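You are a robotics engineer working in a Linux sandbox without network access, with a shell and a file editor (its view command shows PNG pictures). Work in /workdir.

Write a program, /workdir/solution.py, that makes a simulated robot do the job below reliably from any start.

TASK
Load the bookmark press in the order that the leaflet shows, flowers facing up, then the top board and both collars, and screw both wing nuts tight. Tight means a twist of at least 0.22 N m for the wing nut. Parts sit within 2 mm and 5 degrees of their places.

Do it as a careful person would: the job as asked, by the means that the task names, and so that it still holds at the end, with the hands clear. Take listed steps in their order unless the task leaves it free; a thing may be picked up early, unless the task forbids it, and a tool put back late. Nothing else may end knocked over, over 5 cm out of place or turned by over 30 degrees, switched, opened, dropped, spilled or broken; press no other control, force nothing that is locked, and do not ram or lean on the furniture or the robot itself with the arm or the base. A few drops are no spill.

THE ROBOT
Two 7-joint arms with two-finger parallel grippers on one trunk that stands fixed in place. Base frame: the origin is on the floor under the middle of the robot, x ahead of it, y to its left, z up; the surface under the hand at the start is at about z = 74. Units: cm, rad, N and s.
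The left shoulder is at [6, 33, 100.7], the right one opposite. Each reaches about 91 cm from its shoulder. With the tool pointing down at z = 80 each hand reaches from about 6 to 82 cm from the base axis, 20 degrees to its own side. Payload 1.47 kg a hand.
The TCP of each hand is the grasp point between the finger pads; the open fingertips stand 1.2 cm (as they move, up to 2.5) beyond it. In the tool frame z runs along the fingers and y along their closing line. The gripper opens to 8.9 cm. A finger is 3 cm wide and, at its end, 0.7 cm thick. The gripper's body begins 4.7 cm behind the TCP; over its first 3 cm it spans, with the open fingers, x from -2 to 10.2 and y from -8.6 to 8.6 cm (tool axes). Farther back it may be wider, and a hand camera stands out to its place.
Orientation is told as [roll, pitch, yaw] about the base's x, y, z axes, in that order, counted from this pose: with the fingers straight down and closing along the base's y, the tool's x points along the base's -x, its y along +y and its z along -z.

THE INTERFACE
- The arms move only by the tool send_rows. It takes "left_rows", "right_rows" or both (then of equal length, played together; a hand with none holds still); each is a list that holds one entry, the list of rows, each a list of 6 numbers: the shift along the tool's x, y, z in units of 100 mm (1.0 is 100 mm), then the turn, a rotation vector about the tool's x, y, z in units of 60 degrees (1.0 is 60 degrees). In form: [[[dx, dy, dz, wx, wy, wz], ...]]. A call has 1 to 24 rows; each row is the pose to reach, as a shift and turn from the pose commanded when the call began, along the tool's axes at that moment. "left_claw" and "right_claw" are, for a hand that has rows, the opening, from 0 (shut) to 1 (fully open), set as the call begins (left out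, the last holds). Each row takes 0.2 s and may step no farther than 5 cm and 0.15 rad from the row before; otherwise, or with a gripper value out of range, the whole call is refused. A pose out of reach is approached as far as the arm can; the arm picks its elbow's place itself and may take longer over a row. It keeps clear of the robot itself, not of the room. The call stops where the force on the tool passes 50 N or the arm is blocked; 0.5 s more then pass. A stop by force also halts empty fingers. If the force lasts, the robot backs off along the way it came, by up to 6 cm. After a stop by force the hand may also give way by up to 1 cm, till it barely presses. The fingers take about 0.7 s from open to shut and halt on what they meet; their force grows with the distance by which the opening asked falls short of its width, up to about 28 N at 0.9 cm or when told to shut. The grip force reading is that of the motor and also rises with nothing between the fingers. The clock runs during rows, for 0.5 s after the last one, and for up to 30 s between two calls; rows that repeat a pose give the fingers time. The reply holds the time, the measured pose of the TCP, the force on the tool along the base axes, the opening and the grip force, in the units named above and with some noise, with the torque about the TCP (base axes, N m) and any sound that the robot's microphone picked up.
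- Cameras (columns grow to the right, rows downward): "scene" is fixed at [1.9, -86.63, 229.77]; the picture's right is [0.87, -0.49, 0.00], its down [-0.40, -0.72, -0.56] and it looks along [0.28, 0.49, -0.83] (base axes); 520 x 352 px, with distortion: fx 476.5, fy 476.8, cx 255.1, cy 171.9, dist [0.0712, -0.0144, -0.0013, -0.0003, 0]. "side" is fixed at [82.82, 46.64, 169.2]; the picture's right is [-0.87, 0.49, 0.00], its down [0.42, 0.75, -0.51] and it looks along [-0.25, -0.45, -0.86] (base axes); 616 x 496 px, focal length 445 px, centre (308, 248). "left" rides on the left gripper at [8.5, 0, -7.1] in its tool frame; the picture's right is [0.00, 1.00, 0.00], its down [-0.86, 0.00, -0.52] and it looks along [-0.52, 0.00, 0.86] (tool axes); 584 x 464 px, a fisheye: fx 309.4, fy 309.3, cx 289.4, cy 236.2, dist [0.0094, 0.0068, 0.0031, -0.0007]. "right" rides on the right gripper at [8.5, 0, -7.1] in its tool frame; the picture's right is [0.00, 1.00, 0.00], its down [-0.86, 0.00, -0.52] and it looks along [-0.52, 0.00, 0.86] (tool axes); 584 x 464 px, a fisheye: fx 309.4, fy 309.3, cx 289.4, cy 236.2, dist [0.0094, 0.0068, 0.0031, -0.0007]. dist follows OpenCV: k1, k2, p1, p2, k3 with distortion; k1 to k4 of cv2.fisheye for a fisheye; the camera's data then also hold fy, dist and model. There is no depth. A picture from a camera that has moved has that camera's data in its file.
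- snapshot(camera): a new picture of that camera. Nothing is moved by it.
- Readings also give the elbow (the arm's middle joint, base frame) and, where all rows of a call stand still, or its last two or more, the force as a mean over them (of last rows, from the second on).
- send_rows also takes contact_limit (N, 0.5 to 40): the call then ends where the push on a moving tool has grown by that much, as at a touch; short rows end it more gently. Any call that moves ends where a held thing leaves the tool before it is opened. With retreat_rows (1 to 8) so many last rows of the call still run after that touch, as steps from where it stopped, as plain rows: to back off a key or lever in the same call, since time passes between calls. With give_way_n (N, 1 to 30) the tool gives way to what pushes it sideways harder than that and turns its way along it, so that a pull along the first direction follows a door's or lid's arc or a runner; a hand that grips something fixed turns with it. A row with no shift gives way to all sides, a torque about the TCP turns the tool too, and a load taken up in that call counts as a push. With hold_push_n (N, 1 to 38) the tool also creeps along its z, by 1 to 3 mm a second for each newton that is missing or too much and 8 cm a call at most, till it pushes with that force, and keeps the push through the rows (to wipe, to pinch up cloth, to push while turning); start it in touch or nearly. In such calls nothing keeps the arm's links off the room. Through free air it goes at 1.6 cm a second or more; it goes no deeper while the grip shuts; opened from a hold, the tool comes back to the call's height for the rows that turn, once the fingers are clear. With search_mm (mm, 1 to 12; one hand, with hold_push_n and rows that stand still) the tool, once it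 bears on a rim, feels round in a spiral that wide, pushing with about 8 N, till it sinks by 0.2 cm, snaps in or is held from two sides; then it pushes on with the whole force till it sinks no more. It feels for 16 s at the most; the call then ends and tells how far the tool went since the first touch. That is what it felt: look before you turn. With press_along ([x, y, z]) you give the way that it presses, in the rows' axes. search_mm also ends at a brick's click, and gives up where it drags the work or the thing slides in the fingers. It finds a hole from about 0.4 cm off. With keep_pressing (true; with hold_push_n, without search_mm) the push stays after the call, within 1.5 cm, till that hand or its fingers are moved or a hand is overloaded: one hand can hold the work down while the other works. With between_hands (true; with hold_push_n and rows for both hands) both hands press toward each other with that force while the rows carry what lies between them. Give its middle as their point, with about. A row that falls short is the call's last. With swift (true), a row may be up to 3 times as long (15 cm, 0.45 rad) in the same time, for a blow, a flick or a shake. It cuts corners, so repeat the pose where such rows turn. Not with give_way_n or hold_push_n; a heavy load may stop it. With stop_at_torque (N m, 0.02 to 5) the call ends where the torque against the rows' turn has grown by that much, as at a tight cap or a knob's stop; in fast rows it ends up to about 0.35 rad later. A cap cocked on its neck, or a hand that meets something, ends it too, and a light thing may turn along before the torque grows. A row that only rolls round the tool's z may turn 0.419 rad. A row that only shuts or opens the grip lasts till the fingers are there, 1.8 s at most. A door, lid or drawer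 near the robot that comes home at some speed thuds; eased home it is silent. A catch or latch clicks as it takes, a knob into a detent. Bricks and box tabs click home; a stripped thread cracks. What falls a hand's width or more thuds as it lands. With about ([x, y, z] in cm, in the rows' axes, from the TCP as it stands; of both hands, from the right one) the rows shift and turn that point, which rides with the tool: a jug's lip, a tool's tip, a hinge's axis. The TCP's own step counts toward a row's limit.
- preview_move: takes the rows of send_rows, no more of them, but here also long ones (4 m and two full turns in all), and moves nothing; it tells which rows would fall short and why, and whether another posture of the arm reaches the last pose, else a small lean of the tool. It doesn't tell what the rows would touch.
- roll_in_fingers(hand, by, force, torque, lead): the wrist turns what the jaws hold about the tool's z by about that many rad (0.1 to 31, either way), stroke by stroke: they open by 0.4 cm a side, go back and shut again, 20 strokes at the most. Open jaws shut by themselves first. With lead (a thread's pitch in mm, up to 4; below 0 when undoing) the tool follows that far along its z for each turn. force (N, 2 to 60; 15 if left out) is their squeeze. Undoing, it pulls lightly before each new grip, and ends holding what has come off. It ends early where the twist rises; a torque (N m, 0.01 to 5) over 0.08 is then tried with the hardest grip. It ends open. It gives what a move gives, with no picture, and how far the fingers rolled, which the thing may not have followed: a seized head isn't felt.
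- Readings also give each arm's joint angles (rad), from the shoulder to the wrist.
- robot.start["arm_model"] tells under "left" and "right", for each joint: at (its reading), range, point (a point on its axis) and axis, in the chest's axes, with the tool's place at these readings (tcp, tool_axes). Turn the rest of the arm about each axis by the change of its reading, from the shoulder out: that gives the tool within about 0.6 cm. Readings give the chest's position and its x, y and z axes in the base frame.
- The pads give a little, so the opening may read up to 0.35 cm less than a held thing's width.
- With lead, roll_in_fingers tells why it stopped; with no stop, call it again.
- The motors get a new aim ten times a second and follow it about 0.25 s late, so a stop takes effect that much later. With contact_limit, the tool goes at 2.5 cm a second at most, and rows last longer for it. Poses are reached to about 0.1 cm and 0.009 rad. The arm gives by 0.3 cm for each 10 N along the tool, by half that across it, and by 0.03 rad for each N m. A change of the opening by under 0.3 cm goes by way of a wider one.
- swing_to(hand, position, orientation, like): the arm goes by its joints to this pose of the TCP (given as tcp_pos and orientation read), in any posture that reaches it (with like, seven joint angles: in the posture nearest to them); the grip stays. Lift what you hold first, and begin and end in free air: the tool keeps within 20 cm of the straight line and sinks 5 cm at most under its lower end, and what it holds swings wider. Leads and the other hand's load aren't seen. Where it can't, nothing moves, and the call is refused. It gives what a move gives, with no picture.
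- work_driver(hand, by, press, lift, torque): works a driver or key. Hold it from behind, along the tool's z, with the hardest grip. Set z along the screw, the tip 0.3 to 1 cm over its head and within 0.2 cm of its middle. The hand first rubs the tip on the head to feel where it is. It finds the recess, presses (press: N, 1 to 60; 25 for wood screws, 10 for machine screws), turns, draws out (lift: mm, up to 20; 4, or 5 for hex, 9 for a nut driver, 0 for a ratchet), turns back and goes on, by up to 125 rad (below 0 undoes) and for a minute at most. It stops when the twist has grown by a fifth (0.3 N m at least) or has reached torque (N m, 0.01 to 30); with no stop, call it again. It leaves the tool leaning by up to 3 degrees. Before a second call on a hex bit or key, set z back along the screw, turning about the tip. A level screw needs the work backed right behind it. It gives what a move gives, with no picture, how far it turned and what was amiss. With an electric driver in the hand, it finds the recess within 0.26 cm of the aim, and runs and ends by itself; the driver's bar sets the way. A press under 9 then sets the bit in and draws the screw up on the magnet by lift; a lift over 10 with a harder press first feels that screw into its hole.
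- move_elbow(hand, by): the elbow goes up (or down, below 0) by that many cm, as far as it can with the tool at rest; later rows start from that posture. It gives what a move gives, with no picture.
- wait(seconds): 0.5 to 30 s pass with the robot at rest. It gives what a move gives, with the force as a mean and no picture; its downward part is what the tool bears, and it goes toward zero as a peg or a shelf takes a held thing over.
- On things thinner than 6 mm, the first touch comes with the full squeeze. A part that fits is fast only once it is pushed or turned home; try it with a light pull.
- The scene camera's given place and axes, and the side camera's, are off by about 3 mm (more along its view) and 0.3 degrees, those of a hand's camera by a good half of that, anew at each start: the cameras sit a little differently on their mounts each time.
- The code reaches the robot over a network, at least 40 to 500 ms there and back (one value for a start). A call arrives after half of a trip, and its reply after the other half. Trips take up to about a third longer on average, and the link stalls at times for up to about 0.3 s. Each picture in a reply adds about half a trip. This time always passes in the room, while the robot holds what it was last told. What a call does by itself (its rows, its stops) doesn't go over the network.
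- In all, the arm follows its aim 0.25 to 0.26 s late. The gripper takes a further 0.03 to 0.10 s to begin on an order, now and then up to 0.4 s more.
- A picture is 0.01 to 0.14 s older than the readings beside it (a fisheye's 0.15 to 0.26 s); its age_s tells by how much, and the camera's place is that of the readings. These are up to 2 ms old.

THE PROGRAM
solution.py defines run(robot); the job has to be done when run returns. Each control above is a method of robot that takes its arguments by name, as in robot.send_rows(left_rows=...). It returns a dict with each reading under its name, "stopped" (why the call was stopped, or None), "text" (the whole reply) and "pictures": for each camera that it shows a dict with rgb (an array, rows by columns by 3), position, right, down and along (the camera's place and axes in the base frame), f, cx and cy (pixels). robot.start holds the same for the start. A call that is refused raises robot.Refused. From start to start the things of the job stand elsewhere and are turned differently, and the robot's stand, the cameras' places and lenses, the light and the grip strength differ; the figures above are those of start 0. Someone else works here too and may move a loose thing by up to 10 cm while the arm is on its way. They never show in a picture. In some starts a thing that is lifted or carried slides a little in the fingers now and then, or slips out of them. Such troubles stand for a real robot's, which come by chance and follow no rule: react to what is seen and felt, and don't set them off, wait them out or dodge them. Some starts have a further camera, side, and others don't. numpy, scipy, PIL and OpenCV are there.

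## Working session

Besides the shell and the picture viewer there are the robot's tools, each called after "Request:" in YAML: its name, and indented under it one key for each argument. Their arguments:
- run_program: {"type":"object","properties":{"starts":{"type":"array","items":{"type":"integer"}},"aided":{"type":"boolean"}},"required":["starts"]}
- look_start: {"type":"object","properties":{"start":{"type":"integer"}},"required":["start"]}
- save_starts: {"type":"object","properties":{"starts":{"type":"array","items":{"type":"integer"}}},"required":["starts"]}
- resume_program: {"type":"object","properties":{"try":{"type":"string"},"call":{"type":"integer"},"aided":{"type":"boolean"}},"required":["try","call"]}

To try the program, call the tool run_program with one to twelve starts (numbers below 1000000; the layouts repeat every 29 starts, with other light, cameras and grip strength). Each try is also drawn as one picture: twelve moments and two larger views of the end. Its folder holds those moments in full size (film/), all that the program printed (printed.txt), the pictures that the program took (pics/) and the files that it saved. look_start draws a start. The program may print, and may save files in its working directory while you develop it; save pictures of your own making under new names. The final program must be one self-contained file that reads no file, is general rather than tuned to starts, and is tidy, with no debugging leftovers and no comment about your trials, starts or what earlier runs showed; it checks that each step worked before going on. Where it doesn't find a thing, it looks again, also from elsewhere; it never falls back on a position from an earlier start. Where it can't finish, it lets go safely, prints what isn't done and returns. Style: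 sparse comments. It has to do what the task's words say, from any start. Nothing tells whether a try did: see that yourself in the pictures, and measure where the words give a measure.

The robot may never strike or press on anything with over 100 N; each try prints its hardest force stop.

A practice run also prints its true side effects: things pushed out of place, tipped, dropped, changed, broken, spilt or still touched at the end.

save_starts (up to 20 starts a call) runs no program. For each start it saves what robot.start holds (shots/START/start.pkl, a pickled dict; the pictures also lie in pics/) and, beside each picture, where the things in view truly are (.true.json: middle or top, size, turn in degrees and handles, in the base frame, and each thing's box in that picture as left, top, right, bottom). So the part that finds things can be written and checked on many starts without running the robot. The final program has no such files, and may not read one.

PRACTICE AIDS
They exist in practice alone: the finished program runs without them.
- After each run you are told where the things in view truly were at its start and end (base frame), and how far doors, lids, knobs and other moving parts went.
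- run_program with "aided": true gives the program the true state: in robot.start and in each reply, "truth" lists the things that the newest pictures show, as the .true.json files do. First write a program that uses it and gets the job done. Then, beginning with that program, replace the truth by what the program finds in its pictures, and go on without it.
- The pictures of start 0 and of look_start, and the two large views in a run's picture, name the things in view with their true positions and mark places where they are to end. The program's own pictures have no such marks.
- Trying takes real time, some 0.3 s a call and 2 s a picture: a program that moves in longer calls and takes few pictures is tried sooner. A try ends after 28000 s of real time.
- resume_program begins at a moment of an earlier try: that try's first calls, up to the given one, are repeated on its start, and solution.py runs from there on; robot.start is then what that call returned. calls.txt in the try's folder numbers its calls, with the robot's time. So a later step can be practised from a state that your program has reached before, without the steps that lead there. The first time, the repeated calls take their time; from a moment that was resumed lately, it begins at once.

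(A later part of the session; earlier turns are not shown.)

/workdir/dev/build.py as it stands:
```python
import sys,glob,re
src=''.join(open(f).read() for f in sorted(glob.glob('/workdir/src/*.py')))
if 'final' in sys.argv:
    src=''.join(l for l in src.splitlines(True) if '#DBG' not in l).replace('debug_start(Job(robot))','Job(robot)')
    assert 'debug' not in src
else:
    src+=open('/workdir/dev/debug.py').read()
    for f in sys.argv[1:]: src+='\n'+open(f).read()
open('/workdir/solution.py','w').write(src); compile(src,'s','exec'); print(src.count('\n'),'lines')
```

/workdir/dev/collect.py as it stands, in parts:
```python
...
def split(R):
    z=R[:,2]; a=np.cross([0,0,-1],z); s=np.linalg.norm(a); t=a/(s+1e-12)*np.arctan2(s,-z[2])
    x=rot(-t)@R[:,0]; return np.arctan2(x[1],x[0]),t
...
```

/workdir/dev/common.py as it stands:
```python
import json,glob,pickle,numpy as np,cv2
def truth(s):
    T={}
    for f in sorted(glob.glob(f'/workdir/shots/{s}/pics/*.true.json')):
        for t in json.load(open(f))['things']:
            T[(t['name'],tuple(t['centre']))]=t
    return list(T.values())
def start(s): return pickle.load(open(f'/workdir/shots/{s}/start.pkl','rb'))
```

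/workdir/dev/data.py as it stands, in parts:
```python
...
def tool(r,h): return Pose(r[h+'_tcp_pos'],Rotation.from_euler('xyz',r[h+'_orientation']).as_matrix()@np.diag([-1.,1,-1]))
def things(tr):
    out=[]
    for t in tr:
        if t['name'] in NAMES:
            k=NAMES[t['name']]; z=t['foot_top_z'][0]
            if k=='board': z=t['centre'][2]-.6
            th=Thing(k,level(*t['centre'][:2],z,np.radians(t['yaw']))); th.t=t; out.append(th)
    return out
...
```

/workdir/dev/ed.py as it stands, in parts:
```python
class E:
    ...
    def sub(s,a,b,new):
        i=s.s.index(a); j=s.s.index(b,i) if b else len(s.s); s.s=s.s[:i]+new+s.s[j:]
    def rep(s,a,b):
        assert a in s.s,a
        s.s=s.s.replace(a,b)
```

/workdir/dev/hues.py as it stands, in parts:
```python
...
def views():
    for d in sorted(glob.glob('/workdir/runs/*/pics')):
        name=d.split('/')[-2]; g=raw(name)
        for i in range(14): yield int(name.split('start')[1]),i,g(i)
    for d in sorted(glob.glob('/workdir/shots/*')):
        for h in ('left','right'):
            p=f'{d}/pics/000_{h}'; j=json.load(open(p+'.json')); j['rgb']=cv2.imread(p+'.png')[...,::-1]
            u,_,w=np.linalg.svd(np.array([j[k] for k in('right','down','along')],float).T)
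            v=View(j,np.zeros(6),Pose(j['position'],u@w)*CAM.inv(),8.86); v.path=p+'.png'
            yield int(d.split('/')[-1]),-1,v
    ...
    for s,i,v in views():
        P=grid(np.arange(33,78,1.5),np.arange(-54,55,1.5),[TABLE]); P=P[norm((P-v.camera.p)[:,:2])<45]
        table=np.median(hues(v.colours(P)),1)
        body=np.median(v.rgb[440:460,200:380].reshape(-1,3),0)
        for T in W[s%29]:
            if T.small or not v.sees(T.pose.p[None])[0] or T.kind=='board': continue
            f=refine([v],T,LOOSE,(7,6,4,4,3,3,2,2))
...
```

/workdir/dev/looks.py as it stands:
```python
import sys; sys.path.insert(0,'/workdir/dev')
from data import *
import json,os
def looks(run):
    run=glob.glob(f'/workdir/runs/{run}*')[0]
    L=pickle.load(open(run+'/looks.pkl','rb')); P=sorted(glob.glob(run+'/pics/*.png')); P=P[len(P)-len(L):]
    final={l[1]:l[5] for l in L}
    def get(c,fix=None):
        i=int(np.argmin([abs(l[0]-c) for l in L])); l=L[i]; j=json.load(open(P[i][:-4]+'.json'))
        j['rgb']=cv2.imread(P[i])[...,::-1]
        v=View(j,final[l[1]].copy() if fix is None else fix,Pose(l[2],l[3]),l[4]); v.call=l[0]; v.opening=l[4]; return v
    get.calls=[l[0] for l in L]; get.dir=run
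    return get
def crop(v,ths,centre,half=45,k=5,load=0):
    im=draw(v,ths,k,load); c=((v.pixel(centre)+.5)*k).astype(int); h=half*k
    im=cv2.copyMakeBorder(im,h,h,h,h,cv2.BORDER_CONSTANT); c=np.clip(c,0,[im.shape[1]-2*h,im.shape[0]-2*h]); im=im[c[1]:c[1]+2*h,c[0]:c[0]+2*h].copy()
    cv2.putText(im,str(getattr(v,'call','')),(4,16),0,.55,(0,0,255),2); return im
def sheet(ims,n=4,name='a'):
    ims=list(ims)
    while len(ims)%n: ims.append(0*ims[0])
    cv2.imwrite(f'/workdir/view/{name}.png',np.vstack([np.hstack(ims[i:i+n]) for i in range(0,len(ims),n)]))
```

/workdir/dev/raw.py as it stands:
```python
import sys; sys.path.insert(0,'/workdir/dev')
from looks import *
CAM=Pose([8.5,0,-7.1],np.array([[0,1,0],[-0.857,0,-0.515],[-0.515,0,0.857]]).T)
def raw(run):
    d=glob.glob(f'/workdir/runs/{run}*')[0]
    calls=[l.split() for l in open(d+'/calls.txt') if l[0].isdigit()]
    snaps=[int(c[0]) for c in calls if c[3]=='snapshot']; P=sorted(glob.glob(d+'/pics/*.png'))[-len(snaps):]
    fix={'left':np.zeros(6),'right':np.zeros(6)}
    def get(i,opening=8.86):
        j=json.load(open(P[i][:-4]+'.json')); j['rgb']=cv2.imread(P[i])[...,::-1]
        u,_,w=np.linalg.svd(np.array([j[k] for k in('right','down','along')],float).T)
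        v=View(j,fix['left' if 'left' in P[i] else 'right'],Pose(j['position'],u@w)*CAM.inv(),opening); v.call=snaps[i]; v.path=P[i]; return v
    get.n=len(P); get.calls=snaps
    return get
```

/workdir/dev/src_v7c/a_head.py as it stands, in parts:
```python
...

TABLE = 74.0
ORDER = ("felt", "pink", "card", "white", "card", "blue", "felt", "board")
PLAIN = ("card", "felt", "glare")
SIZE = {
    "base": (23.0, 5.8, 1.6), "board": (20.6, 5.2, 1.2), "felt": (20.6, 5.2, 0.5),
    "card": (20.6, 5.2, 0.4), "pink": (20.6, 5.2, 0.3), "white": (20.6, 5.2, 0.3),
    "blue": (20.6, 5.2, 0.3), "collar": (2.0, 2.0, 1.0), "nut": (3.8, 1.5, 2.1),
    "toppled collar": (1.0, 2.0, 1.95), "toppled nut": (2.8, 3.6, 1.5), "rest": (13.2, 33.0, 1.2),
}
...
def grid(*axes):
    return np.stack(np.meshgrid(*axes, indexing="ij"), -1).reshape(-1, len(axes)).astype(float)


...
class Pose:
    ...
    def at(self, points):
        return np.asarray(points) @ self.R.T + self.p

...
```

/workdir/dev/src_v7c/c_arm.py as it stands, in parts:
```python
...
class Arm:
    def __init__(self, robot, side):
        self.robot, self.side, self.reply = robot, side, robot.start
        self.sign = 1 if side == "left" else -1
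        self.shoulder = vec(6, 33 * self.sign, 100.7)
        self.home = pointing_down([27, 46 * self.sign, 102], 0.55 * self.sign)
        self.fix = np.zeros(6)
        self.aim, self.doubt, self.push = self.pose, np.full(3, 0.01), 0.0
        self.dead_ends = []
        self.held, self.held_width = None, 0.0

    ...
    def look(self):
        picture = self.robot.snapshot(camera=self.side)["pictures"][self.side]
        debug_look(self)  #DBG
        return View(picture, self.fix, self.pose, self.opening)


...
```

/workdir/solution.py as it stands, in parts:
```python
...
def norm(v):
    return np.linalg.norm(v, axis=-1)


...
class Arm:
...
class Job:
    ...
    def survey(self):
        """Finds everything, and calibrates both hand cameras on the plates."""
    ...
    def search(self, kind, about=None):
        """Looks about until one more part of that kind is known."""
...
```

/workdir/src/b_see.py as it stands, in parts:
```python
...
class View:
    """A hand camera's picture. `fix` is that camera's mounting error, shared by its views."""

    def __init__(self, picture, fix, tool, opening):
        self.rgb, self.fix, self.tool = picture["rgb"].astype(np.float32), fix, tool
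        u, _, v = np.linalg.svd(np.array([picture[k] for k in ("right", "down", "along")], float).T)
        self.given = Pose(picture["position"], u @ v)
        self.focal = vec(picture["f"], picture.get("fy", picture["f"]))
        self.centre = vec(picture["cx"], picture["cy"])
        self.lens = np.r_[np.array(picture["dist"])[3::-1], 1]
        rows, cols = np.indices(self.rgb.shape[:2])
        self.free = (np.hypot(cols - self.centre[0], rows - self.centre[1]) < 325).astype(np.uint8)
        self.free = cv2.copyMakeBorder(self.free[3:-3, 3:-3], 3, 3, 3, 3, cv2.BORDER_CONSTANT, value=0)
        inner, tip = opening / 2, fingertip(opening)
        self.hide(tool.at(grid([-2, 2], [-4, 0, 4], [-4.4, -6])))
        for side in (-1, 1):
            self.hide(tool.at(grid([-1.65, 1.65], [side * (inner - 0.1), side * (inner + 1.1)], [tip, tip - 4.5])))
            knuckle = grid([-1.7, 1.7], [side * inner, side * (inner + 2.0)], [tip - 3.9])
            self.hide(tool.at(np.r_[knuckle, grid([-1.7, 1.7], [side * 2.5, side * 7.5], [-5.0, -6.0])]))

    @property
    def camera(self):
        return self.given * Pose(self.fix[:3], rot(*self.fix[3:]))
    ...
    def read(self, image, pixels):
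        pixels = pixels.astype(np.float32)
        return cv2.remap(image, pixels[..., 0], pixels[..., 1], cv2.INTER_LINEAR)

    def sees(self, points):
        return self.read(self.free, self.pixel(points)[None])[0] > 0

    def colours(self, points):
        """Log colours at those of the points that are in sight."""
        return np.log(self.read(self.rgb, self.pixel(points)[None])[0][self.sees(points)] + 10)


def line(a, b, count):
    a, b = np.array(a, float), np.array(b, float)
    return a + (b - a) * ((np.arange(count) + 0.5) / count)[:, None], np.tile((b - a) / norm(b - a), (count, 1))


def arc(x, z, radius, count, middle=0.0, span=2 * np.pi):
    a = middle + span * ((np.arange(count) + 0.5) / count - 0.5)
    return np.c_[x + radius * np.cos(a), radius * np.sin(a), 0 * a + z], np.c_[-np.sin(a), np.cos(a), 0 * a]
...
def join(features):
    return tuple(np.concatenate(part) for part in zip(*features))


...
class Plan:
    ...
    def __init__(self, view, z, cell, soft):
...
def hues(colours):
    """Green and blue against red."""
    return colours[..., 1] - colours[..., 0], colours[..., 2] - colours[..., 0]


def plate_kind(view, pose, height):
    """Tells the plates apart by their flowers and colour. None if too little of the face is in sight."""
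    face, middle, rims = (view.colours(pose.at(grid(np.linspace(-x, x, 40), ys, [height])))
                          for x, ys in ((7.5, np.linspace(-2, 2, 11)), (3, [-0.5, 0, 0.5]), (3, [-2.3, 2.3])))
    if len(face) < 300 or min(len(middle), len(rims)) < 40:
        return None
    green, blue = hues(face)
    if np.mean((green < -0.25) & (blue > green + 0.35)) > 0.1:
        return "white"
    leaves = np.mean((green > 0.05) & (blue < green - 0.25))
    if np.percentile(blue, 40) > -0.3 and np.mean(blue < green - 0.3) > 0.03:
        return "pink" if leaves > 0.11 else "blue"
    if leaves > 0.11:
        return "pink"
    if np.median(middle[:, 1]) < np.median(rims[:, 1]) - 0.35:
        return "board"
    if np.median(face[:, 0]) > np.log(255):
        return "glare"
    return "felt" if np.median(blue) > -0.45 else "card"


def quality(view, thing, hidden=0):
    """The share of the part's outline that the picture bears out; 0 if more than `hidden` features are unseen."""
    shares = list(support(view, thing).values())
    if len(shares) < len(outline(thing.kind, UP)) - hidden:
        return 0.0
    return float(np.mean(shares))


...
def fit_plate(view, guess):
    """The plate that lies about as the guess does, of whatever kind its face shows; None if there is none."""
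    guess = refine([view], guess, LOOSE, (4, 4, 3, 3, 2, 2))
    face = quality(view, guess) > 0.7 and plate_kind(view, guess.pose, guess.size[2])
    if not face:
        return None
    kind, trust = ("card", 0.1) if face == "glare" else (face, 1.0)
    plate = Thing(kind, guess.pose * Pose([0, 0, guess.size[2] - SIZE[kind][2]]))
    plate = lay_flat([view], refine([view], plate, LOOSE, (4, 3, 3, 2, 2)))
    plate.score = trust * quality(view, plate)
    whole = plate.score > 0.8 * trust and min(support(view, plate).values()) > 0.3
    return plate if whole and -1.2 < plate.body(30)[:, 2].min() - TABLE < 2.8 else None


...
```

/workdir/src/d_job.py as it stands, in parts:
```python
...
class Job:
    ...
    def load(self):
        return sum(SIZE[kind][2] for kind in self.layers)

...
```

Request:
save_starts:
  starts: [10000,10001,10002,10003,10004,10005,10006,10007,10008,10009,10010,10011,10012,10013,10014,10015,10016,10017,10018,10019]

```text
shots/10000: start.pkl, pics/000_scene.true.json, pics/000_right.true.json, pics/000_left.true.json, pics/000_side.true.json
shots/10001: start.pkl, pics/000_scene.true.json, pics/000_right.true.json, pics/000_left.true.json, pics/000_side.true.json
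shots/10002: start.pkl, pics/000_scene.true.json, pics/000_right.true.json, pics/000_left.true.json, pics/000_side.true.json
shots/10003: start.pkl, pics/000_scene.true.json, pics/000_right.true.json, pics/000_left.true.json, pics/000_side.true.json
shots/10004: start.pkl, pics/000_scene.true.json, pics/000_right.true.json, pics/000_left.true.json, pics/000_side.true.json
shots/10005: start.pkl, pics/000_scene.true.json, pics/000_right.true.json, pics/000_left.true.json, pics/000_side.true.json
shots/10006: start.pkl, pics/000_scene.true.json, pics/000_right.true.json, pics/000_left.true.json, pics/000_side.true.json
shots/10007: start.pkl, pics/000_scene.true.json, pics/000_right.true.json, pics/000_left.true.json, pics/000_side.true.json
shots/10008: start.pkl, pics/000_scene.true.json, pics/000_right.true.json, pics/000_left.true.json, pics/000_side.true.json
shots/10009: start.pkl, pics/000_scene.true.json, pics/000_right.true.json, pics/000_left.true.json, pics/000_side.true.json
shots/10010: start.pkl, pics/000_scene.true.json, pics/000_right.true.json, pics/000_left.true.json, pics/000_side.true.json
shots/10011: start.pkl, pics/000_scene.true.json, pics/000_right.true.json, pics/000_left.true.json, pics/000_side.true.json
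shots/10012: start.pkl, pics/000_scene.true.json, pics/000_right.true.json, pics/000_left.true.json, pics/000_side.true.json
shots/10013: start.pkl, pics/000_scene.true.json, pics/000_right.true.json, pics/000_left.true.json, pics/000_side.true.json
shots/10014: start.pkl, pics/000_scene.true.json, pics/000_right.true.json, pics/000_left.true.json, pics/000_side.true.json
shots/10015: start.pkl, pics/000_scene.true.json, pics/000_right.true.json, pics/000_left.true.json, pics/000_side.true.json
shots/10016: start.pkl, pics/000_scene.true.json, pics/000_right.true.json, pics/000_left.true.json, pics/000_side.true.json
shots/10017: start.pkl, pics/000_scene.true.json, pics/000_right.true.json, pics/000_left.true.json, pics/000_side.true.json
shots/10018: start.pkl, pics/000_scene.true.json, pics/000_right.true.json, pics/000_left.true.json, pics/000_side.true.json
shots/10019: start.pkl, pics/000_scene.true.json, pics/000_right.true.json, pics/000_left.true.json, pics/000_side.true.json
```

Request:
save_starts:
  starts: [10020,10021,10022,10023,10024,10025,10026,10027,10028,10029,10030,10031,10032,10033,10034,10035,10036,10037,10038,10039]

```text
shots/10020: start.pkl, pics/000_scene.true.json, pics/000_right.true.json, pics/000_left.true.json, pics/000_side.true.json
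shots/10021: start.pkl, pics/000_scene.true.json, pics/000_right.true.json, pics/000_left.true.json, pics/000_side.true.json
shots/10022: start.pkl, pics/000_scene.true.json, pics/000_right.true.json, pics/000_left.true.json, pics/000_side.true.json
shots/10023: start.pkl, pics/000_scene.true.json, pics/000_right.true.json, pics/000_left.true.json, pics/000_side.true.json
shots/10024: start.pkl, pics/000_scene.true.json, pics/000_right.true.json, pics/000_left.true.json, pics/000_side.true.json
shots/10025: start.pkl, pics/000_scene.true.json, pics/000_right.true.json, pics/000_left.true.json, pics/000_side.true.json
shots/10026: start.pkl, pics/000_scene.true.json, pics/000_right.true.json, pics/000_left.true.json, pics/000_side.true.json
shots/10027: start.pkl, pics/000_scene.true.json, pics/000_right.true.json, pics/000_left.true.json, pics/000_side.true.json
shots/10028: start.pkl, pics/000_scene.true.json, pics/000_right.true.json, pics/000_left.true.json, pics/000_side.true.json
shots/10029: start.pkl, pics/000_scene.true.json, pics/000_right.true.json, pics/000_left.true.json, pics/000_side.true.json
shots/10030: start.pkl, pics/000_scene.true.json, pics/000_right.true.json, pics/000_left.true.json, pics/000_side.true.json
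shots/10031: start.pkl, pics/000_scene.true.json, pics/000_right.true.json, pics/000_left.true.json, pics/000_side.true.json
shots/10032: start.pkl, pics/000_scene.true.json, pics/000_right.true.json, pics/000_left.true.json, pics/000_side.true.json
shots/10033: start.pkl, pics/000_scene.true.json, pics/000_right.true.json, pics/000_left.true.json, pics/000_side.true.json
shots/10034: start.pkl, pics/000_scene.true.json, pics/000_right.true.json, pics/000_left.true.json, pics/000_side.true.json
shots/10035: start.pkl, pics/000_scene.true.json, pics/000_right.true.json, pics/000_left.true.json, pics/000_side.true.json
shots/10036: start.pkl, pics/000_scene.true.json, pics/000_right.true.json, pics/000_left.true.json, pics/000_side.true.json
shots/10037: start.pkl, pics/000_scene.true.json, pics/000_right.true.json, pics/000_left.true.json, pics/000_side.true.json
shots/10038: start.pkl, pics/000_scene.true.json, pics/000_right.true.json, pics/000_left.true.json, pics/000_side.true.json
shots/10039: start.pkl, pics/000_scene.true.json, pics/000_right.true.json, pics/000_left.true.json, pics/000_side.true.json
```

Request:
save_starts:
  starts: [10040,10041,10042,10043,10044,10045,10046,10047,10048,10049,10050,10051,10052,10053,10054,10055,10056,10057,10058,10059]

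```text
shots/10040: start.pkl, pics/000_scene.true.json, pics/000_right.true.json, pics/000_left.true.json, pics/000_side.true.json
shots/10041: start.pkl, pics/000_scene.true.json, pics/000_right.true.json, pics/000_left.true.json, pics/000_side.true.json
shots/10042: start.pkl, pics/000_scene.true.json, pics/000_right.true.json, pics/000_left.true.json, pics/000_side.true.json
shots/10043: start.pkl, pics/000_scene.true.json, pics/000_right.true.json, pics/000_left.true.json, pics/000_side.true.json
shots/10044: start.pkl, pics/000_scene.true.json, pics/000_right.true.json, pics/000_left.true.json, pics/000_side.true.json
shots/10045: start.pkl, pics/000_scene.true.json, pics/000_right.true.json, pics/000_left.true.json, pics/000_side.true.json
shots/10046: start.pkl, pics/000_scene.true.json, pics/000_right.true.json, pics/000_left.true.json, pics/000_side.true.json
shots/10047: start.pkl, pics/000_scene.true.json, pics/000_right.true.json, pics/000_left.true.json, pics/000_side.true.json
shots/10048: start.pkl, pics/000_scene.true.json, pics/000_right.true.json, pics/000_left.true.json, pics/000_side.true.json
shots/10049: start.pkl, pics/000_scene.true.json, pics/000_right.true.json, pics/000_left.true.json, pics/000_side.true.json
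shots/10050: start.pkl, pics/000_scene.true.json, pics/000_right.true.json, pics/000_left.true.json, pics/000_side.true.json
shots/10051: start.pkl, pics/000_scene.true.json, pics/000_right.true.json, pics/000_left.true.json, pics/000_side.true.json
shots/10052: start.pkl, pics/000_scene.true.json, pics/000_right.true.json, pics/000_left.true.json, pics/000_side.true.json
shots/10053: start.pkl, pics/000_scene.true.json, pics/000_right.true.json, pics/000_left.true.json, pics/000_side.true.json
shots/10054: start.pkl, pics/000_scene.true.json, pics/000_right.true.json, pics/000_left.true.json, pics/000_side.true.json
shots/10055: start.pkl, pics/000_scene.true.json, pics/000_right.true.json, pics/000_left.true.json, pics/000_side.true.json
shots/10056: start.pkl, pics/000_scene.true.json, pics/000_right.true.json, pics/000_left.true.json, pics/000_side.true.json
shots/10057: start.pkl, pics/000_scene.true.json, pics/000_right.true.json, pics/000_left.true.json, pics/000_side.true.json
shots/10058: start.pkl, pics/000_scene.true.json, pics/000_right.true.json, pics/000_left.true.json, pics/000_side.true.json
shots/10059: start.pkl, pics/000_scene.true.json, pics/000_right.true.json, pics/000_left.true.json, pics/000_side.true.json
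```

Request:
save_starts:
  starts: [10060,10061,10062,10063,10064,10065,10066,10067,10068,10069,10070,10071,10072,10073,10074,10075,10076,10077,10078,10079]

```text
shots/10060: start.pkl, pics/000_scene.true.json, pics/000_right.true.json, pics/000_left.true.json, pics/000_side.true.json
shots/10061: start.pkl, pics/000_scene.true.json, pics/000_right.true.json, pics/000_left.true.json, pics/000_side.true.json
shots/10062: start.pkl, pics/000_scene.true.json, pics/000_right.true.json, pics/000_left.true.json, pics/000_side.true.json
shots/10063: start.pkl, pics/000_scene.true.json, pics/000_right.true.json, pics/000_left.true.json, pics/000_side.true.json
shots/10064: start.pkl, pics/000_scene.true.json, pics/000_right.true.json, pics/000_left.true.json, pics/000_side.true.json
shots/10065: start.pkl, pics/000_scene.true.json, pics/000_right.true.json, pics/000_left.true.json, pics/000_side.true.json
shots/10066: start.pkl, pics/000_scene.true.json, pics/000_right.true.json, pics/000_left.true.json, pics/000_side.true.json
shots/10067: start.pkl, pics/000_scene.true.json, pics/000_right.true.json, pics/000_left.true.json, pics/000_side.true.json
shots/10068: start.pkl, pics/000_scene.true.json, pics/000_right.true.json, pics/000_left.true.json, pics/000_side.true.json
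shots/10069: start.pkl, pics/000_scene.true.json, pics/000_right.true.json, pics/000_left.true.json, pics/000_side.true.json
shots/10070: start.pkl, pics/000_scene.true.json, pics/000_right.true.json, pics/000_left.true.json, pics/000_side.true.json
shots/10071: start.pkl, pics/000_scene.true.json, pics/000_right.true.json, pics/000_left.true.json, pics/000_side.true.json
shots/10072: start.pkl, pics/000_scene.true.json, pics/000_right.true.json, pics/000_left.true.json, pics/000_side.true.json
shots/10073: start.pkl, pics/000_scene.true.json, pics/000_right.true.json, pics/000_left.true.json, pics/000_side.true.json
shots/10074: start.pkl, pics/000_scene.true.json, pics/000_right.true.json, pics/000_left.true.json, pics/000_side.true.json
shots/10075: start.pkl, pics/000_scene.true.json, pics/000_right.true.json, pics/000_left.true.json, pics/000_side.true.json
shots/10076: start.pkl, pics/000_scene.true.json, pics/000_right.true.json, pics/000_left.true.json, pics/000_side.true.json
shots/10077: start.pkl, pics/000_scene.true.json, pics/000_right.true.json, pics/000_left.true.json, pics/000_side.true.json
shots/10078: start.pkl, pics/000_scene.true.json, pics/000_right.true.json, pics/000_left.true.json, pics/000_side.true.json
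shots/10079: start.pkl, pics/000_scene.true.json, pics/000_right.true.json, pics/000_left.true.json, pics/000_side.true.json
```

Request:
save_starts:
  starts: [10080,10081,10082,10083,10084,10085,10086,10087,10088,10089,10090,10091,10092,10093,10094,10095,10096,10097,10098,10099]

```text
shots/10080: start.pkl, pics/000_scene.true.json, pics/000_right.true.json, pics/000_left.true.json, pics/000_side.true.json
shots/10081: start.pkl, pics/000_scene.true.json, pics/000_right.true.json, pics/000_left.true.json, pics/000_side.true.json
shots/10082: start.pkl, pics/000_scene.true.json, pics/000_right.true.json, pics/000_left.true.json, pics/000_side.true.json
shots/10083: start.pkl, pics/000_scene.true.json, pics/000_right.true.json, pics/000_left.true.json, pics/000_side.true.json
shots/10084: start.pkl, pics/000_scene.true.json, pics/000_right.true.json, pics/000_left.true.json, pics/000_side.true.json
shots/10085: start.pkl, pics/000_scene.true.json, pics/000_right.true.json, pics/000_left.true.json, pics/000_side.true.json
shots/10086: start.pkl, pics/000_scene.true.json, pics/000_right.true.json, pics/000_left.true.json, pics/000_side.true.json
shots/10087: start.pkl, pics/000_scene.true.json, pics/000_right.true.json, pics/000_left.true.json, pics/000_side.true.json
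shots/10088: start.pkl, pics/000_scene.true.json, pics/000_right.true.json, pics/000_left.true.json, pics/000_side.true.json
shots/10089: start.pkl, pics/000_scene.true.json, pics/000_right.true.json, pics/000_left.true.json, pics/000_side.true.json
shots/10090: start.pkl, pics/000_scene.true.json, pics/000_right.true.json, pics/000_left.true.json, pics/000_side.true.json
shots/10091: start.pkl, pics/000_scene.true.json, pics/000_right.true.json, pics/000_left.true.json, pics/000_side.true.json
shots/10092: start.pkl, pics/000_scene.true.json, pics/000_right.true.json, pics/000_left.true.json, pics/000_side.true.json
shots/10093: start.pkl, pics/000_scene.true.json, pics/000_right.true.json, pics/000_left.true.json, pics/000_side.true.json
shots/10094: start.pkl, pics/000_scene.true.json, pics/000_right.true.json, pics/000_left.true.json, pics/000_side.true.json
shots/10095: start.pkl, pics/000_scene.true.json, pics/000_right.true.json, pics/000_left.true.json, pics/000_side.true.json
shots/10096: start.pkl, pics/000_scene.true.json, pics/000_right.true.json, pics/000_left.true.json, pics/000_side.true.json
shots/10097: start.pkl, pics/000_scene.true.json, pics/000_right.true.json, pics/000_left.true.json, pics/000_side.true.json
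shots/10098: start.pkl, pics/000_scene.true.json, pics/000_right.true.json, pics/000_left.true.json, pics/000_side.true.json
shots/10099: start.pkl, pics/000_scene.true.json, pics/000_right.true.json, pics/000_left.true.json, pics/000_side.true.json
```

```bash
cd /workdir && python dev/hues.py && cat > /tmp/t6.py <<'EOF'
import pickle,numpy as np,cv2,collections
D=pickle.load(open('/tmp/hues.pkl','rb'))
print(sorted(collections.Counter((d['kind'],d['k']) for d in D).items()))
for d in D:
    f=d['face'].astype(float); d['b']=np.median(f[:,2]-f[:,0]); d['g']=np.median(f[:,1]-f[:,0]); d['R']=np.exp(np.median(f[:,0]))-10; d['bb']=np.log((d['body'][2]+10)/(d['body'][0]+10))
col={'card':(0,120,220),'felt':(60,60,60),'base':(0,200,0)}
def plot(fx,fy,xr,yr,name):
    im=np.full((520,520,3),255,np.uint8)
    for t in np.linspace(0,1,11):
        cv2.line(im,(int(t*500)+10,0),(int(t*500)+10,520),(230,)*3); cv2.line(im,(0,510-int(t*500)),(520,510-int(t*500)),(230,)*3)
        cv2.putText(im,f'{xr[0]+t*(xr[1]-xr[0]):.3g}',(int(t*500),517),0,.33,(0,0,0)); cv2.putText(im,f'{yr[0]+t*(yr[1]-yr[0]):.2f}',(0,510-int(t*500)),0,.33,(0,0,0))
    for d in D:
        if d['kind'] in col: cv2.circle(im,(int(10+500*(fx(d)-xr[0])/(xr[1]-xr[0])),int(510-500*(fy(d)-yr[0])/(yr[1]-yr[0]))),1,col[d['kind']],-1)
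    cv2.putText(im,name,(60,15),0,.5,(0,0,200)); return im
cv2.imwrite('/workdir/view/a.png',np.hstack([plot(lambda d:d['R'],lambda d:d['b'],(0,260),(-1.2,.3),'blue vs red level'),plot(lambda d:d['table'][1],lambda d:d['b'],(-1.3,-.3),(-1.2,.3),'blue vs table blue'),plot(lambda d:d['R'],lambda d:d['b']-d['table'][1],(0,260),(-.3,1.2),'blue - table vs red level')]))
EOF
python /tmp/t6.py
```

```text
6031
[(('base', 'blue'), 28), (('base', 'card'), 446), (('base', 'felt'), 88), (('base', 'glare'), 253), (('blue', 'blue'), 722), (('card', 'blue'), 1), (('card', 'card'), 1242), (('card', 'felt'), 31), (('card', 'glare'), 231), (('felt', 'felt'), 1415), (('felt', 'glare'), 9), (('pink', 'board'), 2), (('pink', 'felt'), 2), (('pink', 'pink'), 787), (('white', 'glare'), 1), (('white', 'white'), 773)]
```

View /workdir/view/a.png

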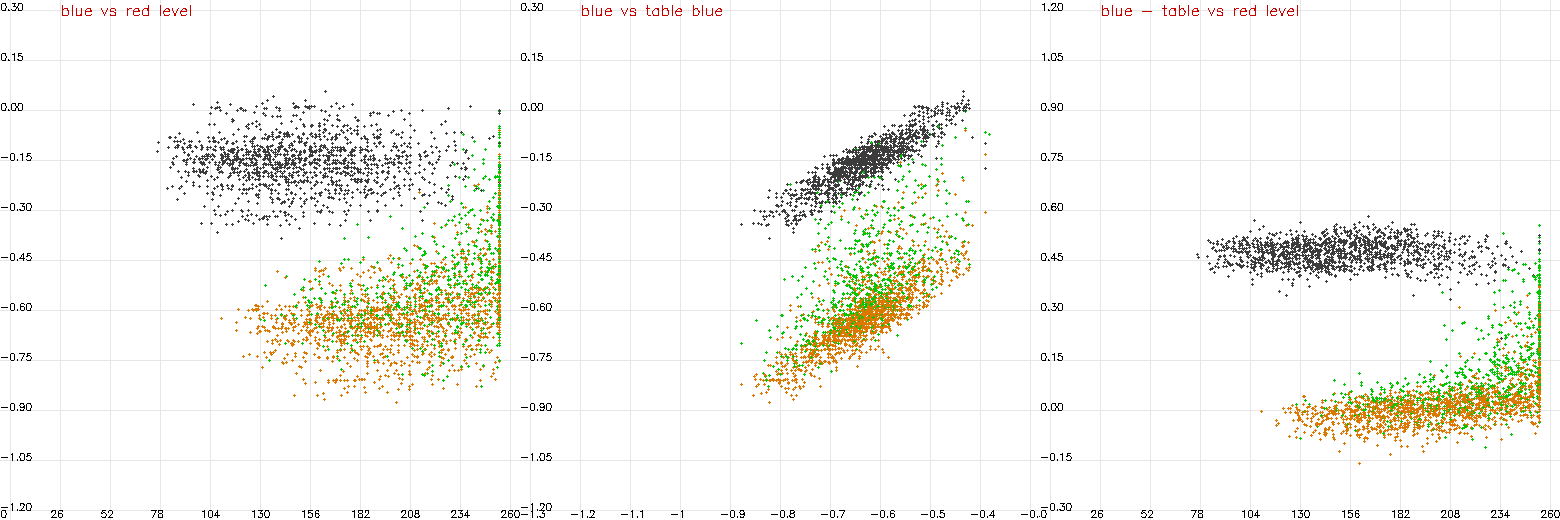

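```bash
cd /workdir && grep -n "hues(" src/*.py | cut -c1-150; cat > /tmp/t7.py <<'EOF'
import pickle,numpy as np,cv2,collections
np.set_printoptions(precision=2,suppress=True,linewidth=170)
D=pickle.load(open('/tmp/hues.pkl','rb'))
first={}
for d in D:
    d['key']=(d['path'].split('/pics')[0],'left' in d['path']); first.setdefault(d['key'],d['table'])
T=np.array(list(first.values())); nom=np.median(T,0); print('nominal',nom,np.percentile(T,[0,5,95,100],0).T)
F=collections.defaultdict(list)
for d in D:
    f=d['face'].astype(float); c=first[d['key']]-nom; g=f[:,1]-f[:,0]-c[0]; b=f[:,2]-f[:,0]-c[1]
    R=np.exp(np.median(f[:,0]))-10
    F[d['kind'],R>245].append([np.mean((g<-.25)&(b>g+.35)),np.mean((g>.05)&(b<g-.25)),np.percentile(b,40),np.mean(b<g-.3),np.mean(b<g-.45),np.median(b),np.median(g),np.mean(b<np.median(b)-.35)])
for j,n in enumerate(['purple','leaves','b40','yellow.3','yellow.45','b50','g50','b<med-.35']):
    print(n,' | '.join(f"{k[0]}{'*' if k[1] else ''} {np.percentile(np.array(F[k])[:,j],[0,1,99,100])}" for k in sorted(F)))
print({k:len(v) for k,v in F.items()})
EOF
python /tmp/t7.py
```

```text
src/b_see.py:244:def hues(colours):
src/b_see.py:255:    green, blue = hues(face)
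src/b_see.py:419:    green, blue = hues(np.median(ring, 0))
src/b_see.py:420:    table_green, table_blue = hues(np.median(about, 0))
src/b_see.py:467:    return hues(np.log(view.read(view.rgb, pixels) + 10))[1], view.read(view.free, pixels)
src/b_see.py:561:        white += seen * (hues(np.log(view.read(view.rgb, pixels) + 10))[1] > -0.33)
nominal [-0.29 -0.63] [[-0.42 -0.37 -0.23 -0.15]
 [-0.83 -0.76 -0.48 -0.38]]
purple base [0. 0. 0. 0.] | base* [0. 0. 0. 0.] | blue [0. 0. 0. 0.] | blue* [0. 0. 0. 0.] | card [0. 0. 0. 0.] | card* [0. 0. 0. 0.] | felt [0. 0. 0. 0.] | felt* [0. 0. 0. 0.] | pink [0. 0. 0. 0.] | pink* [0. 0. 0. 0.] | white [0.17 0.25 0.38 0.39] | white* [0.01 0.2  0.38 0.39]
leaves base [0. 0. 0. 0.] | base* [0.   0.   0.   0.02] | blue [0.   0.   0.03 0.04] | blue* [0.   0.   0.01 0.01] | card [0. 0. 0. 0.] | card* [0. 0. 0. 0.] | felt [0. 0. 0. 0.] | felt* [0. 0. 0. 0.] | pink [0.1  0.13 0.23 0.25] | pink* [0.03 0.14 0.24 0.25] | white [0. 0. 0. 0.] | white* [0. 0. 0. 0.]
b40 base [-0.77 -0.72 -0.3  -0.14] | base* [-0.69 -0.67 -0.15 -0.1 ] | blue [-0.25 -0.14  0.24  0.26] | blue* [-0.24 -0.23  0.09  0.09] | card [-0.81 -0.74 -0.47 -0.33] | card* [-0.71 -0.7  -0.27 -0.18] | felt [-0.42 -0.27 -0.1  -0.05] | felt* [-0.35 -0.34 -0.11 -0.11] | pink [-0.44 -0.37 -0.09  0.03] | pink* [-0.41 -0.34  0.06  0.08] | white [-0.23 -0.2   0.07  0.11] | white* [-0.24 -0.18  0.12  0.14]
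yellow.3 base [0.   0.04 1.   1.  ] | base* [0. 0. 1. 1.] | blue [0.11 0.14 0.27 0.3 ] | blue* [0.09 0.09 0.23 0.23] | card [0.  0.8 1.  1. ] | card* [0. 0. 1. 1.] | felt [0. 0. 0. 0.] | felt* [0. 0. 0. 0.] | pink [0.15 0.16 0.26 0.28] | pink* [0.15 0.16 0.26 0.27] | white [0.   0.   0.01 0.01] | white* [0.   0.   0.01 0.01]
yellow.45 base [0.   0.   0.37 0.62] | base* [0.   0.   0.33 0.54] | blue [0.08 0.09 0.23 0.24] | blue* [0.05 0.05 0.18 0.18] | card [0.   0.   0.19 0.99] | card* [0.   0.   0.07 0.44] | felt [0. 0. 0. 0.] | felt* [0. 0. 0. 0.] | pink [0.09 0.12 0.21 0.24] | pink* [0.08 0.12 0.22 0.22] | white [0.   0.   0.01 0.01] | white* [0.   0.   0.01 0.01]
b50 base [-0.74 -0.69 -0.27 -0.1 ] | base* [-0.66 -0.64 -0.14 -0.07] | blue [-0.24 -0.12  0.27  0.31] | blue* [-0.24 -0.23  0.09  0.09] | card [-0.8  -0.74 -0.46 -0.32] | card* [-0.71 -0.69 -0.27 -0.17] | felt [-0.42 -0.27 -0.1  -0.05] | felt* [-0.34 -0.33 -0.11 -0.11] | pink [-0.43 -0.36 -0.07  0.04] | pink* [-0.39 -0.32  0.07  0.09] | white [-0.21 -0.19  0.08  0.11] | white* [-0.24 -0.18  0.13  0.15]
g50 base [-0.28 -0.26 -0.04 -0.  ] | base* [-0.26 -0.24  0.01  0.03] | blue [-0.07 -0.02  0.16  0.2 ] | blue* [-0.15 -0.14  0.04  0.04] | card [-0.33 -0.3  -0.15 -0.08] | card* [-0.28 -0.27 -0.01  0.01] | felt [-0.21 -0.11 -0.03  0.  ] | felt* [-0.15 -0.15 -0.03 -0.03] | pink [-0.29 -0.26 -0.01  0.01] | pink* [-0.23 -0.22  0.03  0.04] | white [-0.14 -0.14  0.    0.02] | white* [-0.15 -0.11  0.07  0.08]
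b<med-.35 base [0. 0. 0. 0.] | base* [0.   0.   0.   0.02] | blue [0.08 0.14 0.29 0.32] | blue* [0.06 0.06 0.21 0.21] | card [0.   0.   0.   0.01] | card* [0. 0. 0. 0.] | felt [0. 0. 0. 0.] | felt* [0. 0. 0. 0.] | pink [0.   0.   0.14 0.16] | pink* [0.   0.   0.18 0.2 ] | white [0.   0.   0.01 0.01] | white* [0.   0.   0.01 0.01]
{('base', np.False_): 538, ('card', np.False_): 1273, ('white', np.True_): 379, ('felt', np.False_): 1415, ('pink', np.False_): 496, ('white', np.False_): 395, ('blue', np.False_): 697, ('base', np.True_): 277, ('pink', np.True_): 295, ('card', np.True_): 232, ('blue', np.True_): 25, ('felt', np.True_): 9}
```

```bash
cd /workdir && sed -i "s/ or T.kind=='board': continue/: continue/; s/table=np.median(hues(v.colours(P)),1)/table=np.percentile(hues(v.colours(P)),[10,25,50],1)/; s/; P=P\[norm((P-v.camera.p)\[:,:2\])<45\]//" dev/hues.py && python dev/hues.py && cat > /tmp/t7.py <<'EOF'
import sys; sys.path.insert(0,'/workdir/dev')
from raw import *
import collections
D=pickle.load(open('/tmp/hues.pkl','rb'))
print(collections.Counter(d['k'] for d in D if d['kind']=='board'))
for q in range(3):
    nom=np.median([d['table'][q] for d in D],0); F=collections.defaultdict(list)
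    for d in D:
        f=d['face'].astype(float); c=d['table'][q]-nom; g=f[:,1]-f[:,0]-c[0]; b=f[:,2]-f[:,0]-c[1]
        R=np.exp(np.median(f[:,0]))-10
        F[d['kind']+'*'*(int(R>245) and d['kind'] in('card','felt'))].append([np.median(b),np.mean((g>.05)&(b<g-.25)),np.mean(b<np.median(b)-.35)*(np.median(b)>-.33)])
    print('q',q,nom)
    for j,n in enumerate(['b50','leaves','b<med']):
        if j==0 or q==1: print(n,' | '.join(f"{k} {np.percentile(np.array(F[k])[:,j],[0,.3,1,99,99.7,100])}" for k in sorted(F) if (k in('card','felt') if j==0 else k in ('board','blue','pink','base'))))
# how steady is the table's hue over all the views of one camera, close-ups included?
P=grid(np.arange(33,78,1.5),np.arange(-54,55,1.5),[TABLE]); dev=[]; ns=[]
for d in sorted(glob.glob('/workdir/runs/028_*')):
    g=looks(d.split('/')[-1]); H=collections.defaultdict(list)
    for c in g.calls:
        v=g(c); C=v.colours(P); ns.append(len(C)); H[tuple(v.fix)].append(np.percentile(hues(C)[1],[10,25,50]))
    for h in H.values(): dev+=list(np.array(h)-np.median(h[:4],0))
print(np.percentile(dev,[0,1,50,99,100],0).T,min(ns))
EOF
python /tmp/t7.py
```

```text
6506
Counter({'board': 438, 'blue': 25, 'card': 9, 'glare': 2, 'felt': 1})
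q 0 [-0.35 -0.76]
b50 card [-0.75 -0.72 -0.72 -0.44 -0.34 -0.27] | felt [-0.26 -0.23 -0.22 -0.08 -0.07 -0.04]
q 1 [-0.33 -0.72]
b50 card [-0.77 -0.73 -0.72 -0.44 -0.34 -0.28] | felt [-0.28 -0.23 -0.22 -0.08 -0.07 -0.07]
leaves base [0. 0. 0. 0. 0. 0.] | blue [0.   0.   0.   0.03 0.03 0.04] | board [0.   0.   0.   0.   0.   0.01] | pink [0.09 0.12 0.13 0.24 0.24 0.25]
b<med base [0.   0.   0.   0.   0.01 0.02] | blue [0.06 0.08 0.1  0.29 0.3  0.32] | board [0.   0.   0.   0.26 0.27 0.3 ] | pink [0.   0.   0.   0.17 0.19 0.2 ]
q 2 [-0.3  -0.64]
b50 card [-0.76 -0.75 -0.72 -0.45 -0.35 -0.28] | felt [-0.35 -0.26 -0.24 -0.08 -0.07 -0.06]Traceback (most recent call last):
  File "/tmp/t7.py", line 20, in <module>
    v=g(c); C=v.colours(P); ns.append(len(C)); H[tuple(v.fix)].append(np.percentile(hues(C)[1],[10,25,50]))
                                                                      ~~~~~~~~~~~~~^^^^^^^^^^^^^^^^^^^^^^^
    return _quantile_unchecked(
        a, q, axis, out, overwrite_input, method, keepdims, weights)
    return _ureduce(a,
                    func=_quantile_ureduce_func,
    ...<5 lines>...
                    overwrite_input=overwrite_input,
                    method=method)
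    r = func(a, **kwargs)
    result = _quantile(arr,
                       quantiles=q,
    ...<2 lines>...
                       out=out,
                       weights=wgt)
    slices_having_nans = np.isnan(arr[-1, ...])
                                  ~~~^^^^^^^^^
IndexError: index -1 is out of bounds for axis 0 with size 0
```

```bash
cd /workdir && python - <<'EOF'
import sys; sys.path.insert(0,'/workdir/dev')
from ed import E
with E('src/a_head.py') as e:
    e.rep('TABLE = 74.0\n','TABLE, TABLE_HUES = 74.0, (-0.33, -0.72)\n')
with E('src/b_see.py') as e:
    e.rep('''`fix` is that camera's mounting error, shared by its views."""''','''Its views share the camera's mounting error `fix` and colour cast."""''')
    e.rep('def __init__(self, picture, fix, tool, opening):','def __init__(self, picture, fix, tool, opening, cast=None):')
    e.rep('''[-5.0, -6.0])]))

    @property''','''[-5.0, -6.0])]))
        self.cast = self.table_cast() if cast is None else cast

    @property''')
    e.rep('''[self.sees(points)] + 10)
''','''[self.sees(points)] + 10)

    def table_cast(self):
        wood = self.colours(grid(np.arange(33, 78, 1.5), np.arange(-54, 55, 1.5), [TABLE]))
        return np.percentile(wood[:, 1:] - wood[:, :1], 25, axis=0) - TABLE_HUES

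    def hues(self, colours):
        """Green and blue against red, without the cast."""
        return np.moveaxis(colours[..., 1:] - colours[..., :1] - self.cast.astype(np.float32), -1, 0)
''')
    e.sub('def hues(colours):\n    """Green and blue against red."""','def plate_kind','')
    e.rep('= hues(face)','= view.hues(face)'); e.rep('= hues(np.median','= view.hues(np.median'); e.rep('return hues(np.log','return view.hues(np.log'); e.rep('(hues(np.log','(view.hues(np.log')
    e.sub('    leaves = np.mean((green > 0.05)','def quality','''    if np.mean((green > 0.05) & (blue < green - 0.25)) > 0.07:
        return "pink"
    if np.median(middle[:, 1]) < np.median(rims[:, 1]) - 0.35:
        return "board"
    if np.median(blue) > -0.3 and np.mean(blue < green - 0.45) > 0.03:
        return "blue"
    if np.median(face[:, 0]) > np.log(250):
        return "glare"
    return "felt" if np.median(blue) > -0.34 else "card"


''')
with E('src/c_arm.py') as e:
    e.rep('self.fix = np.zeros(6)','self.fix, self.cast = np.zeros(6), None')
    e.rep('        return View(picture, self.fix, self.pose, self.opening)','''        view = View(picture, self.fix, self.pose, self.opening, self.cast)
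        self.cast = view.cast
        return view''')
EOF
cat > /tmp/t8.py <<'EOF'
import sys; sys.path.insert(0,'/workdir/dev')
from hues import *
import collections
D=collections.defaultdict(list)
for d in pickle.load(open('/tmp/hues.pkl','rb')): D[d['path']].append(d)
first={}; C=collections.Counter(); votes=collections.defaultdict(list); M=collections.defaultdict(list)
for s,i,v in views():
    v.cast=first.setdefault((v.path.split('/pics')[0],'left' in v.path),v.cast)
    for d in D[v.path]:
        pose=Pose(*d['pose']); h=SIZE[d['kind']][2]; k=plate_kind(v,pose,h); C[d['kind'],k]+=1
        face,middle,rims=(v.colours(pose.at(grid(np.linspace(-x,x,40),ys,[h]))) for x,ys in ((7.5,np.linspace(-2,2,11)),(3,[-.5,0,.5]),(3,[-2.3,2.3])))
        g,b=v.hues(face); R=np.exp(np.median(face[:,0]))-10
        M[d['kind']].append([np.median(middle[:,1])-np.median(rims[:,1]),np.median(middle[:,0])-np.median(rims[:,0]),np.median(b),np.mean(b<g-.45)])
        if k!=d['kind'] and k!='glare' and d['kind']!='base': print(s,i,d['kind'],k,round(R),np.array(M[d['kind']][-1]))
        if i>=0: votes[s,d['kind'],tuple((pose.p[:2]/8).round())].append(k)
print(sorted(C.items()))
for k in ('board','blue','card','felt','base'): print(k,*np.percentile(M[k],[0,1,99,100],0).T)
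for key,ks in votes.items():
    if key[1]!='base' and ks.count(key[1])<=len(ks)/3: print(key[:2],ks)
EOF
python /tmp/t8.py
```

```text
456 9 board card 190 [ 0.15  0.13 -0.62  0.1 ]
485 9 board card 186 [ 0.19  0.17 -0.61  0.09]
502 10 card felt 239 [-0.01 -0.   -0.31  0.01]
514 9 board card 235 [ 0.13  0.09 -0.6   0.1 ]
10012 -1 board card 137 [-0.07 -0.03 -0.59  0.04]
10021 -1 card felt 237 [-0.01 -0.01 -0.33  0.  ]
10034 -1 card felt 213 [-0.01 -0.01 -0.3   0.  ]
10041 -1 board card 229 [ 0.09  0.09 -0.49  0.05]
10055 -1 board card 234 [ 0.17  0.13 -0.54  0.  ]
10070 -1 board card 228 [ 0.14  0.11 -0.45  0.01]
7 -1 board card 211 [ 0.15  0.25 -0.55  0.04]
7 -1 board card 226 [ 0.12  0.1  -0.48  0.06]
[(('base', 'card'), 474), (('base', 'felt'), 12), (('base', 'glare'), 329), (('blue', 'blue'), 722), (('board', 'board'), 463), (('board', 'card'), 9), (('board', 'glare'), 3), (('card', 'card'), 1202), (('card', 'felt'), 3), (('card', 'glare'), 300), (('felt', 'felt'), 1413), (('felt', 'glare'), 11), (('pink', 'pink'), 791), (('white', 'glare'), 2), (('white', 'white'), 772)]
board [-0.88 -0.86  0.14  0.19] [-0.67 -0.65  0.1   0.25] [-0.67 -0.65 -0.18 -0.11] [0.   0.   0.29 0.35]
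blue [-0.26 -0.16  0.03  0.05] [-0.19 -0.1   0.04  0.07] [-0.18 -0.11  0.26  0.27] [0.05 0.07 0.23 0.25]
card [-0.26 -0.1   0.04  0.08] [-0.24 -0.1   0.04  0.1 ] [-0.78 -0.72 -0.3  -0.12] [0.   0.   0.24 0.8 ]
felt [-0.31 -0.05  0.04  0.07] [-0.3  -0.06  0.02  0.04] [-0.28 -0.23 -0.09 -0.08] [0. 0. 0. 0.]
base [-0.24 -0.21 -0.    0.  ] [-0.17 -0.15 -0.    0.  ] [-0.7  -0.68 -0.13 -0.03] [0.   0.   0.39 0.49]
(432, 'card') ['glare']
(437, 'card') ['glare', 'glare', 'glare']
(467, 'card') ['glare', 'glare', 'card', 'glare']
(467, 'card') ['card', 'glare', 'glare', 'glare', 'card', 'glare', 'glare', 'glare', 'glare']
(470, 'card') ['glare', 'glare', 'glare', 'glare', 'card', 'glare']
(470, 'card') ['card', 'glare', 'glare', 'glare', 'card', 'glare', 'glare', 'glare', 'glare']
(471, 'card') ['glare']
(480, 'card') ['glare', 'glare', 'glare', 'card', 'glare', 'card', 'glare']
(485, 'card') ['glare', 'card', 'glare', 'glare', 'glare', 'glare', 'card', 'glare']
(496, 'card') ['card', 'card', 'glare', 'glare', 'card', 'glare', 'glare', 'glare', 'glare']
(502, 'card') ['felt']
(514, 'card') ['card', 'glare', 'glare', 'glare', 'glare', 'glare', 'glare']
```

```bash
cd /workdir && python - <<'EOF'
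import sys; sys.path.insert(0,'/workdir/dev')
from ed import E
with E('src/b_see.py') as e:
    e.rep('np.median(blue) > -0.34 else','np.median(blue) > -0.33 else')
    e.rep('("card", 0.1) if face','("card", 0.25) if face')
EOF
cat > dev/resurvey.py <<'EOF'
import sys; sys.path.insert(0,'/workdir/dev')
from raw import *
from common import truth,start
M=types.ModuleType('M'); exec(open(sys.argv[1]).read(),M.__dict__)
for d in sorted(glob.glob('/workdir/runs/*/pics')):
    name=d.split('/')[-2]; s=int(name.split('start')[1]); g=raw(name); it=iter(range(14))
    job=M.Job(types.SimpleNamespace(start=start(s%29))); job.travel=lambda *a:True
    def look(arm):
        v=g(next(it)); j=json.load(open(v.path[:-4]+'.json')); j['rgb']=v.rgb
        w=M.View(j,arm.fix,M.Pose(v.tool.p,v.tool.R),8.86,*([arm.cast] if hasattr(arm,'cast') else []))
        if hasattr(arm,'cast'): arm.cast=w.cast
        return w
    M.Arm.look=look; M.Arm.swing_home=lambda a:None
    try: job.survey()
    except Exception as x: print(s,'EXC',repr(x)); continue
    have=job.loose+[job.base]; out=[]
    for t in things(truth(s%29)):
        m=[h for h in have if h.kind==t.kind and norm((h.pose.p-t.pose.p)[:2])<1]
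        if not m: out.append(f'MISS {t.kind}{t.pose.p[:2].round()}')
        else:
            have.remove(m[0])
            if m[0].score<1.3: out.append(f'weak {t.kind} {m[0].score:.1f}')
    out+=[f'EXTRA {h.kind}{h.pose.p[:2].round()} {h.score:.1f}' for h in have]
    if not job.leaflet: out.append('NO LEAFLET')
    if len(job.rests)!=2: out.append(f'rests {len(job.rests)}')
    print(s,'; '.join(out),'|',s%29,job.leaflet and job.leaflet.p[:2])
EOF
python dev/build.py final; export OMP_NUM_THREADS=1 OPENBLAS_NUM_THREADS=1; (python dev/resurvey.py dev/final_v8.py > /tmp/old.txt 2>&1 &) ; python dev/resurvey.py solution.py > /tmp/new.txt 2>&1; sleep 10; for f in old new; do echo == $f $(wc -l < /tmp/$f.txt); grep -v "^[0-9]*  |" /tmp/$f.txt | cut -d'|' -f1; done; python - <<'EOF'
import re,collections,numpy as np
for f in('old','new'):
    L=collections.defaultdict(list)
    for l in open(f'/tmp/{f}.txt'):
        m=re.search(r'\| (\d+) \[(.*)\]',l)
        if m: L[m[1]].append([float(x) for x in m[2].split()])
    print(f,'leaflet spread',{k:np.ptp(v,axis=0).tolist() for k,v in L.items() if np.ptp(v,axis=0).max()>1})
EOF
```

```text
1932 lines
Still running in the background as job /tmp/bash_jobs.1000/2aa1d0300820 (pid 7165).
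```

```bash
cat /tmp/bash_jobs.1000/2aa1d0300820/stdout | cut -c1-200; cat /tmp/bash_jobs.1000/2aa1d0300820/stderr | tail -5
```

```text
1932 lines
== old 72
467 weak nut 0.9 
470 weak base 1.0 
487 EXTRA nut[81. 58.] 0.6 
504 weak board 1.0 
509 MISS card[44. 26.]; MISS card[ 63. -26.]; EXTRA felt[ 63. -26.] 4.0; EXTRA felt[43. 26.] 2.8 
512 weak nut 1.2 
== new 72
467 weak nut 0.9 
487 EXTRA nut[81. 58.] 0.6 
504 weak board 1.0 
512 weak nut 1.2 
old leaflet spread {}
new leaflet spread {}
```

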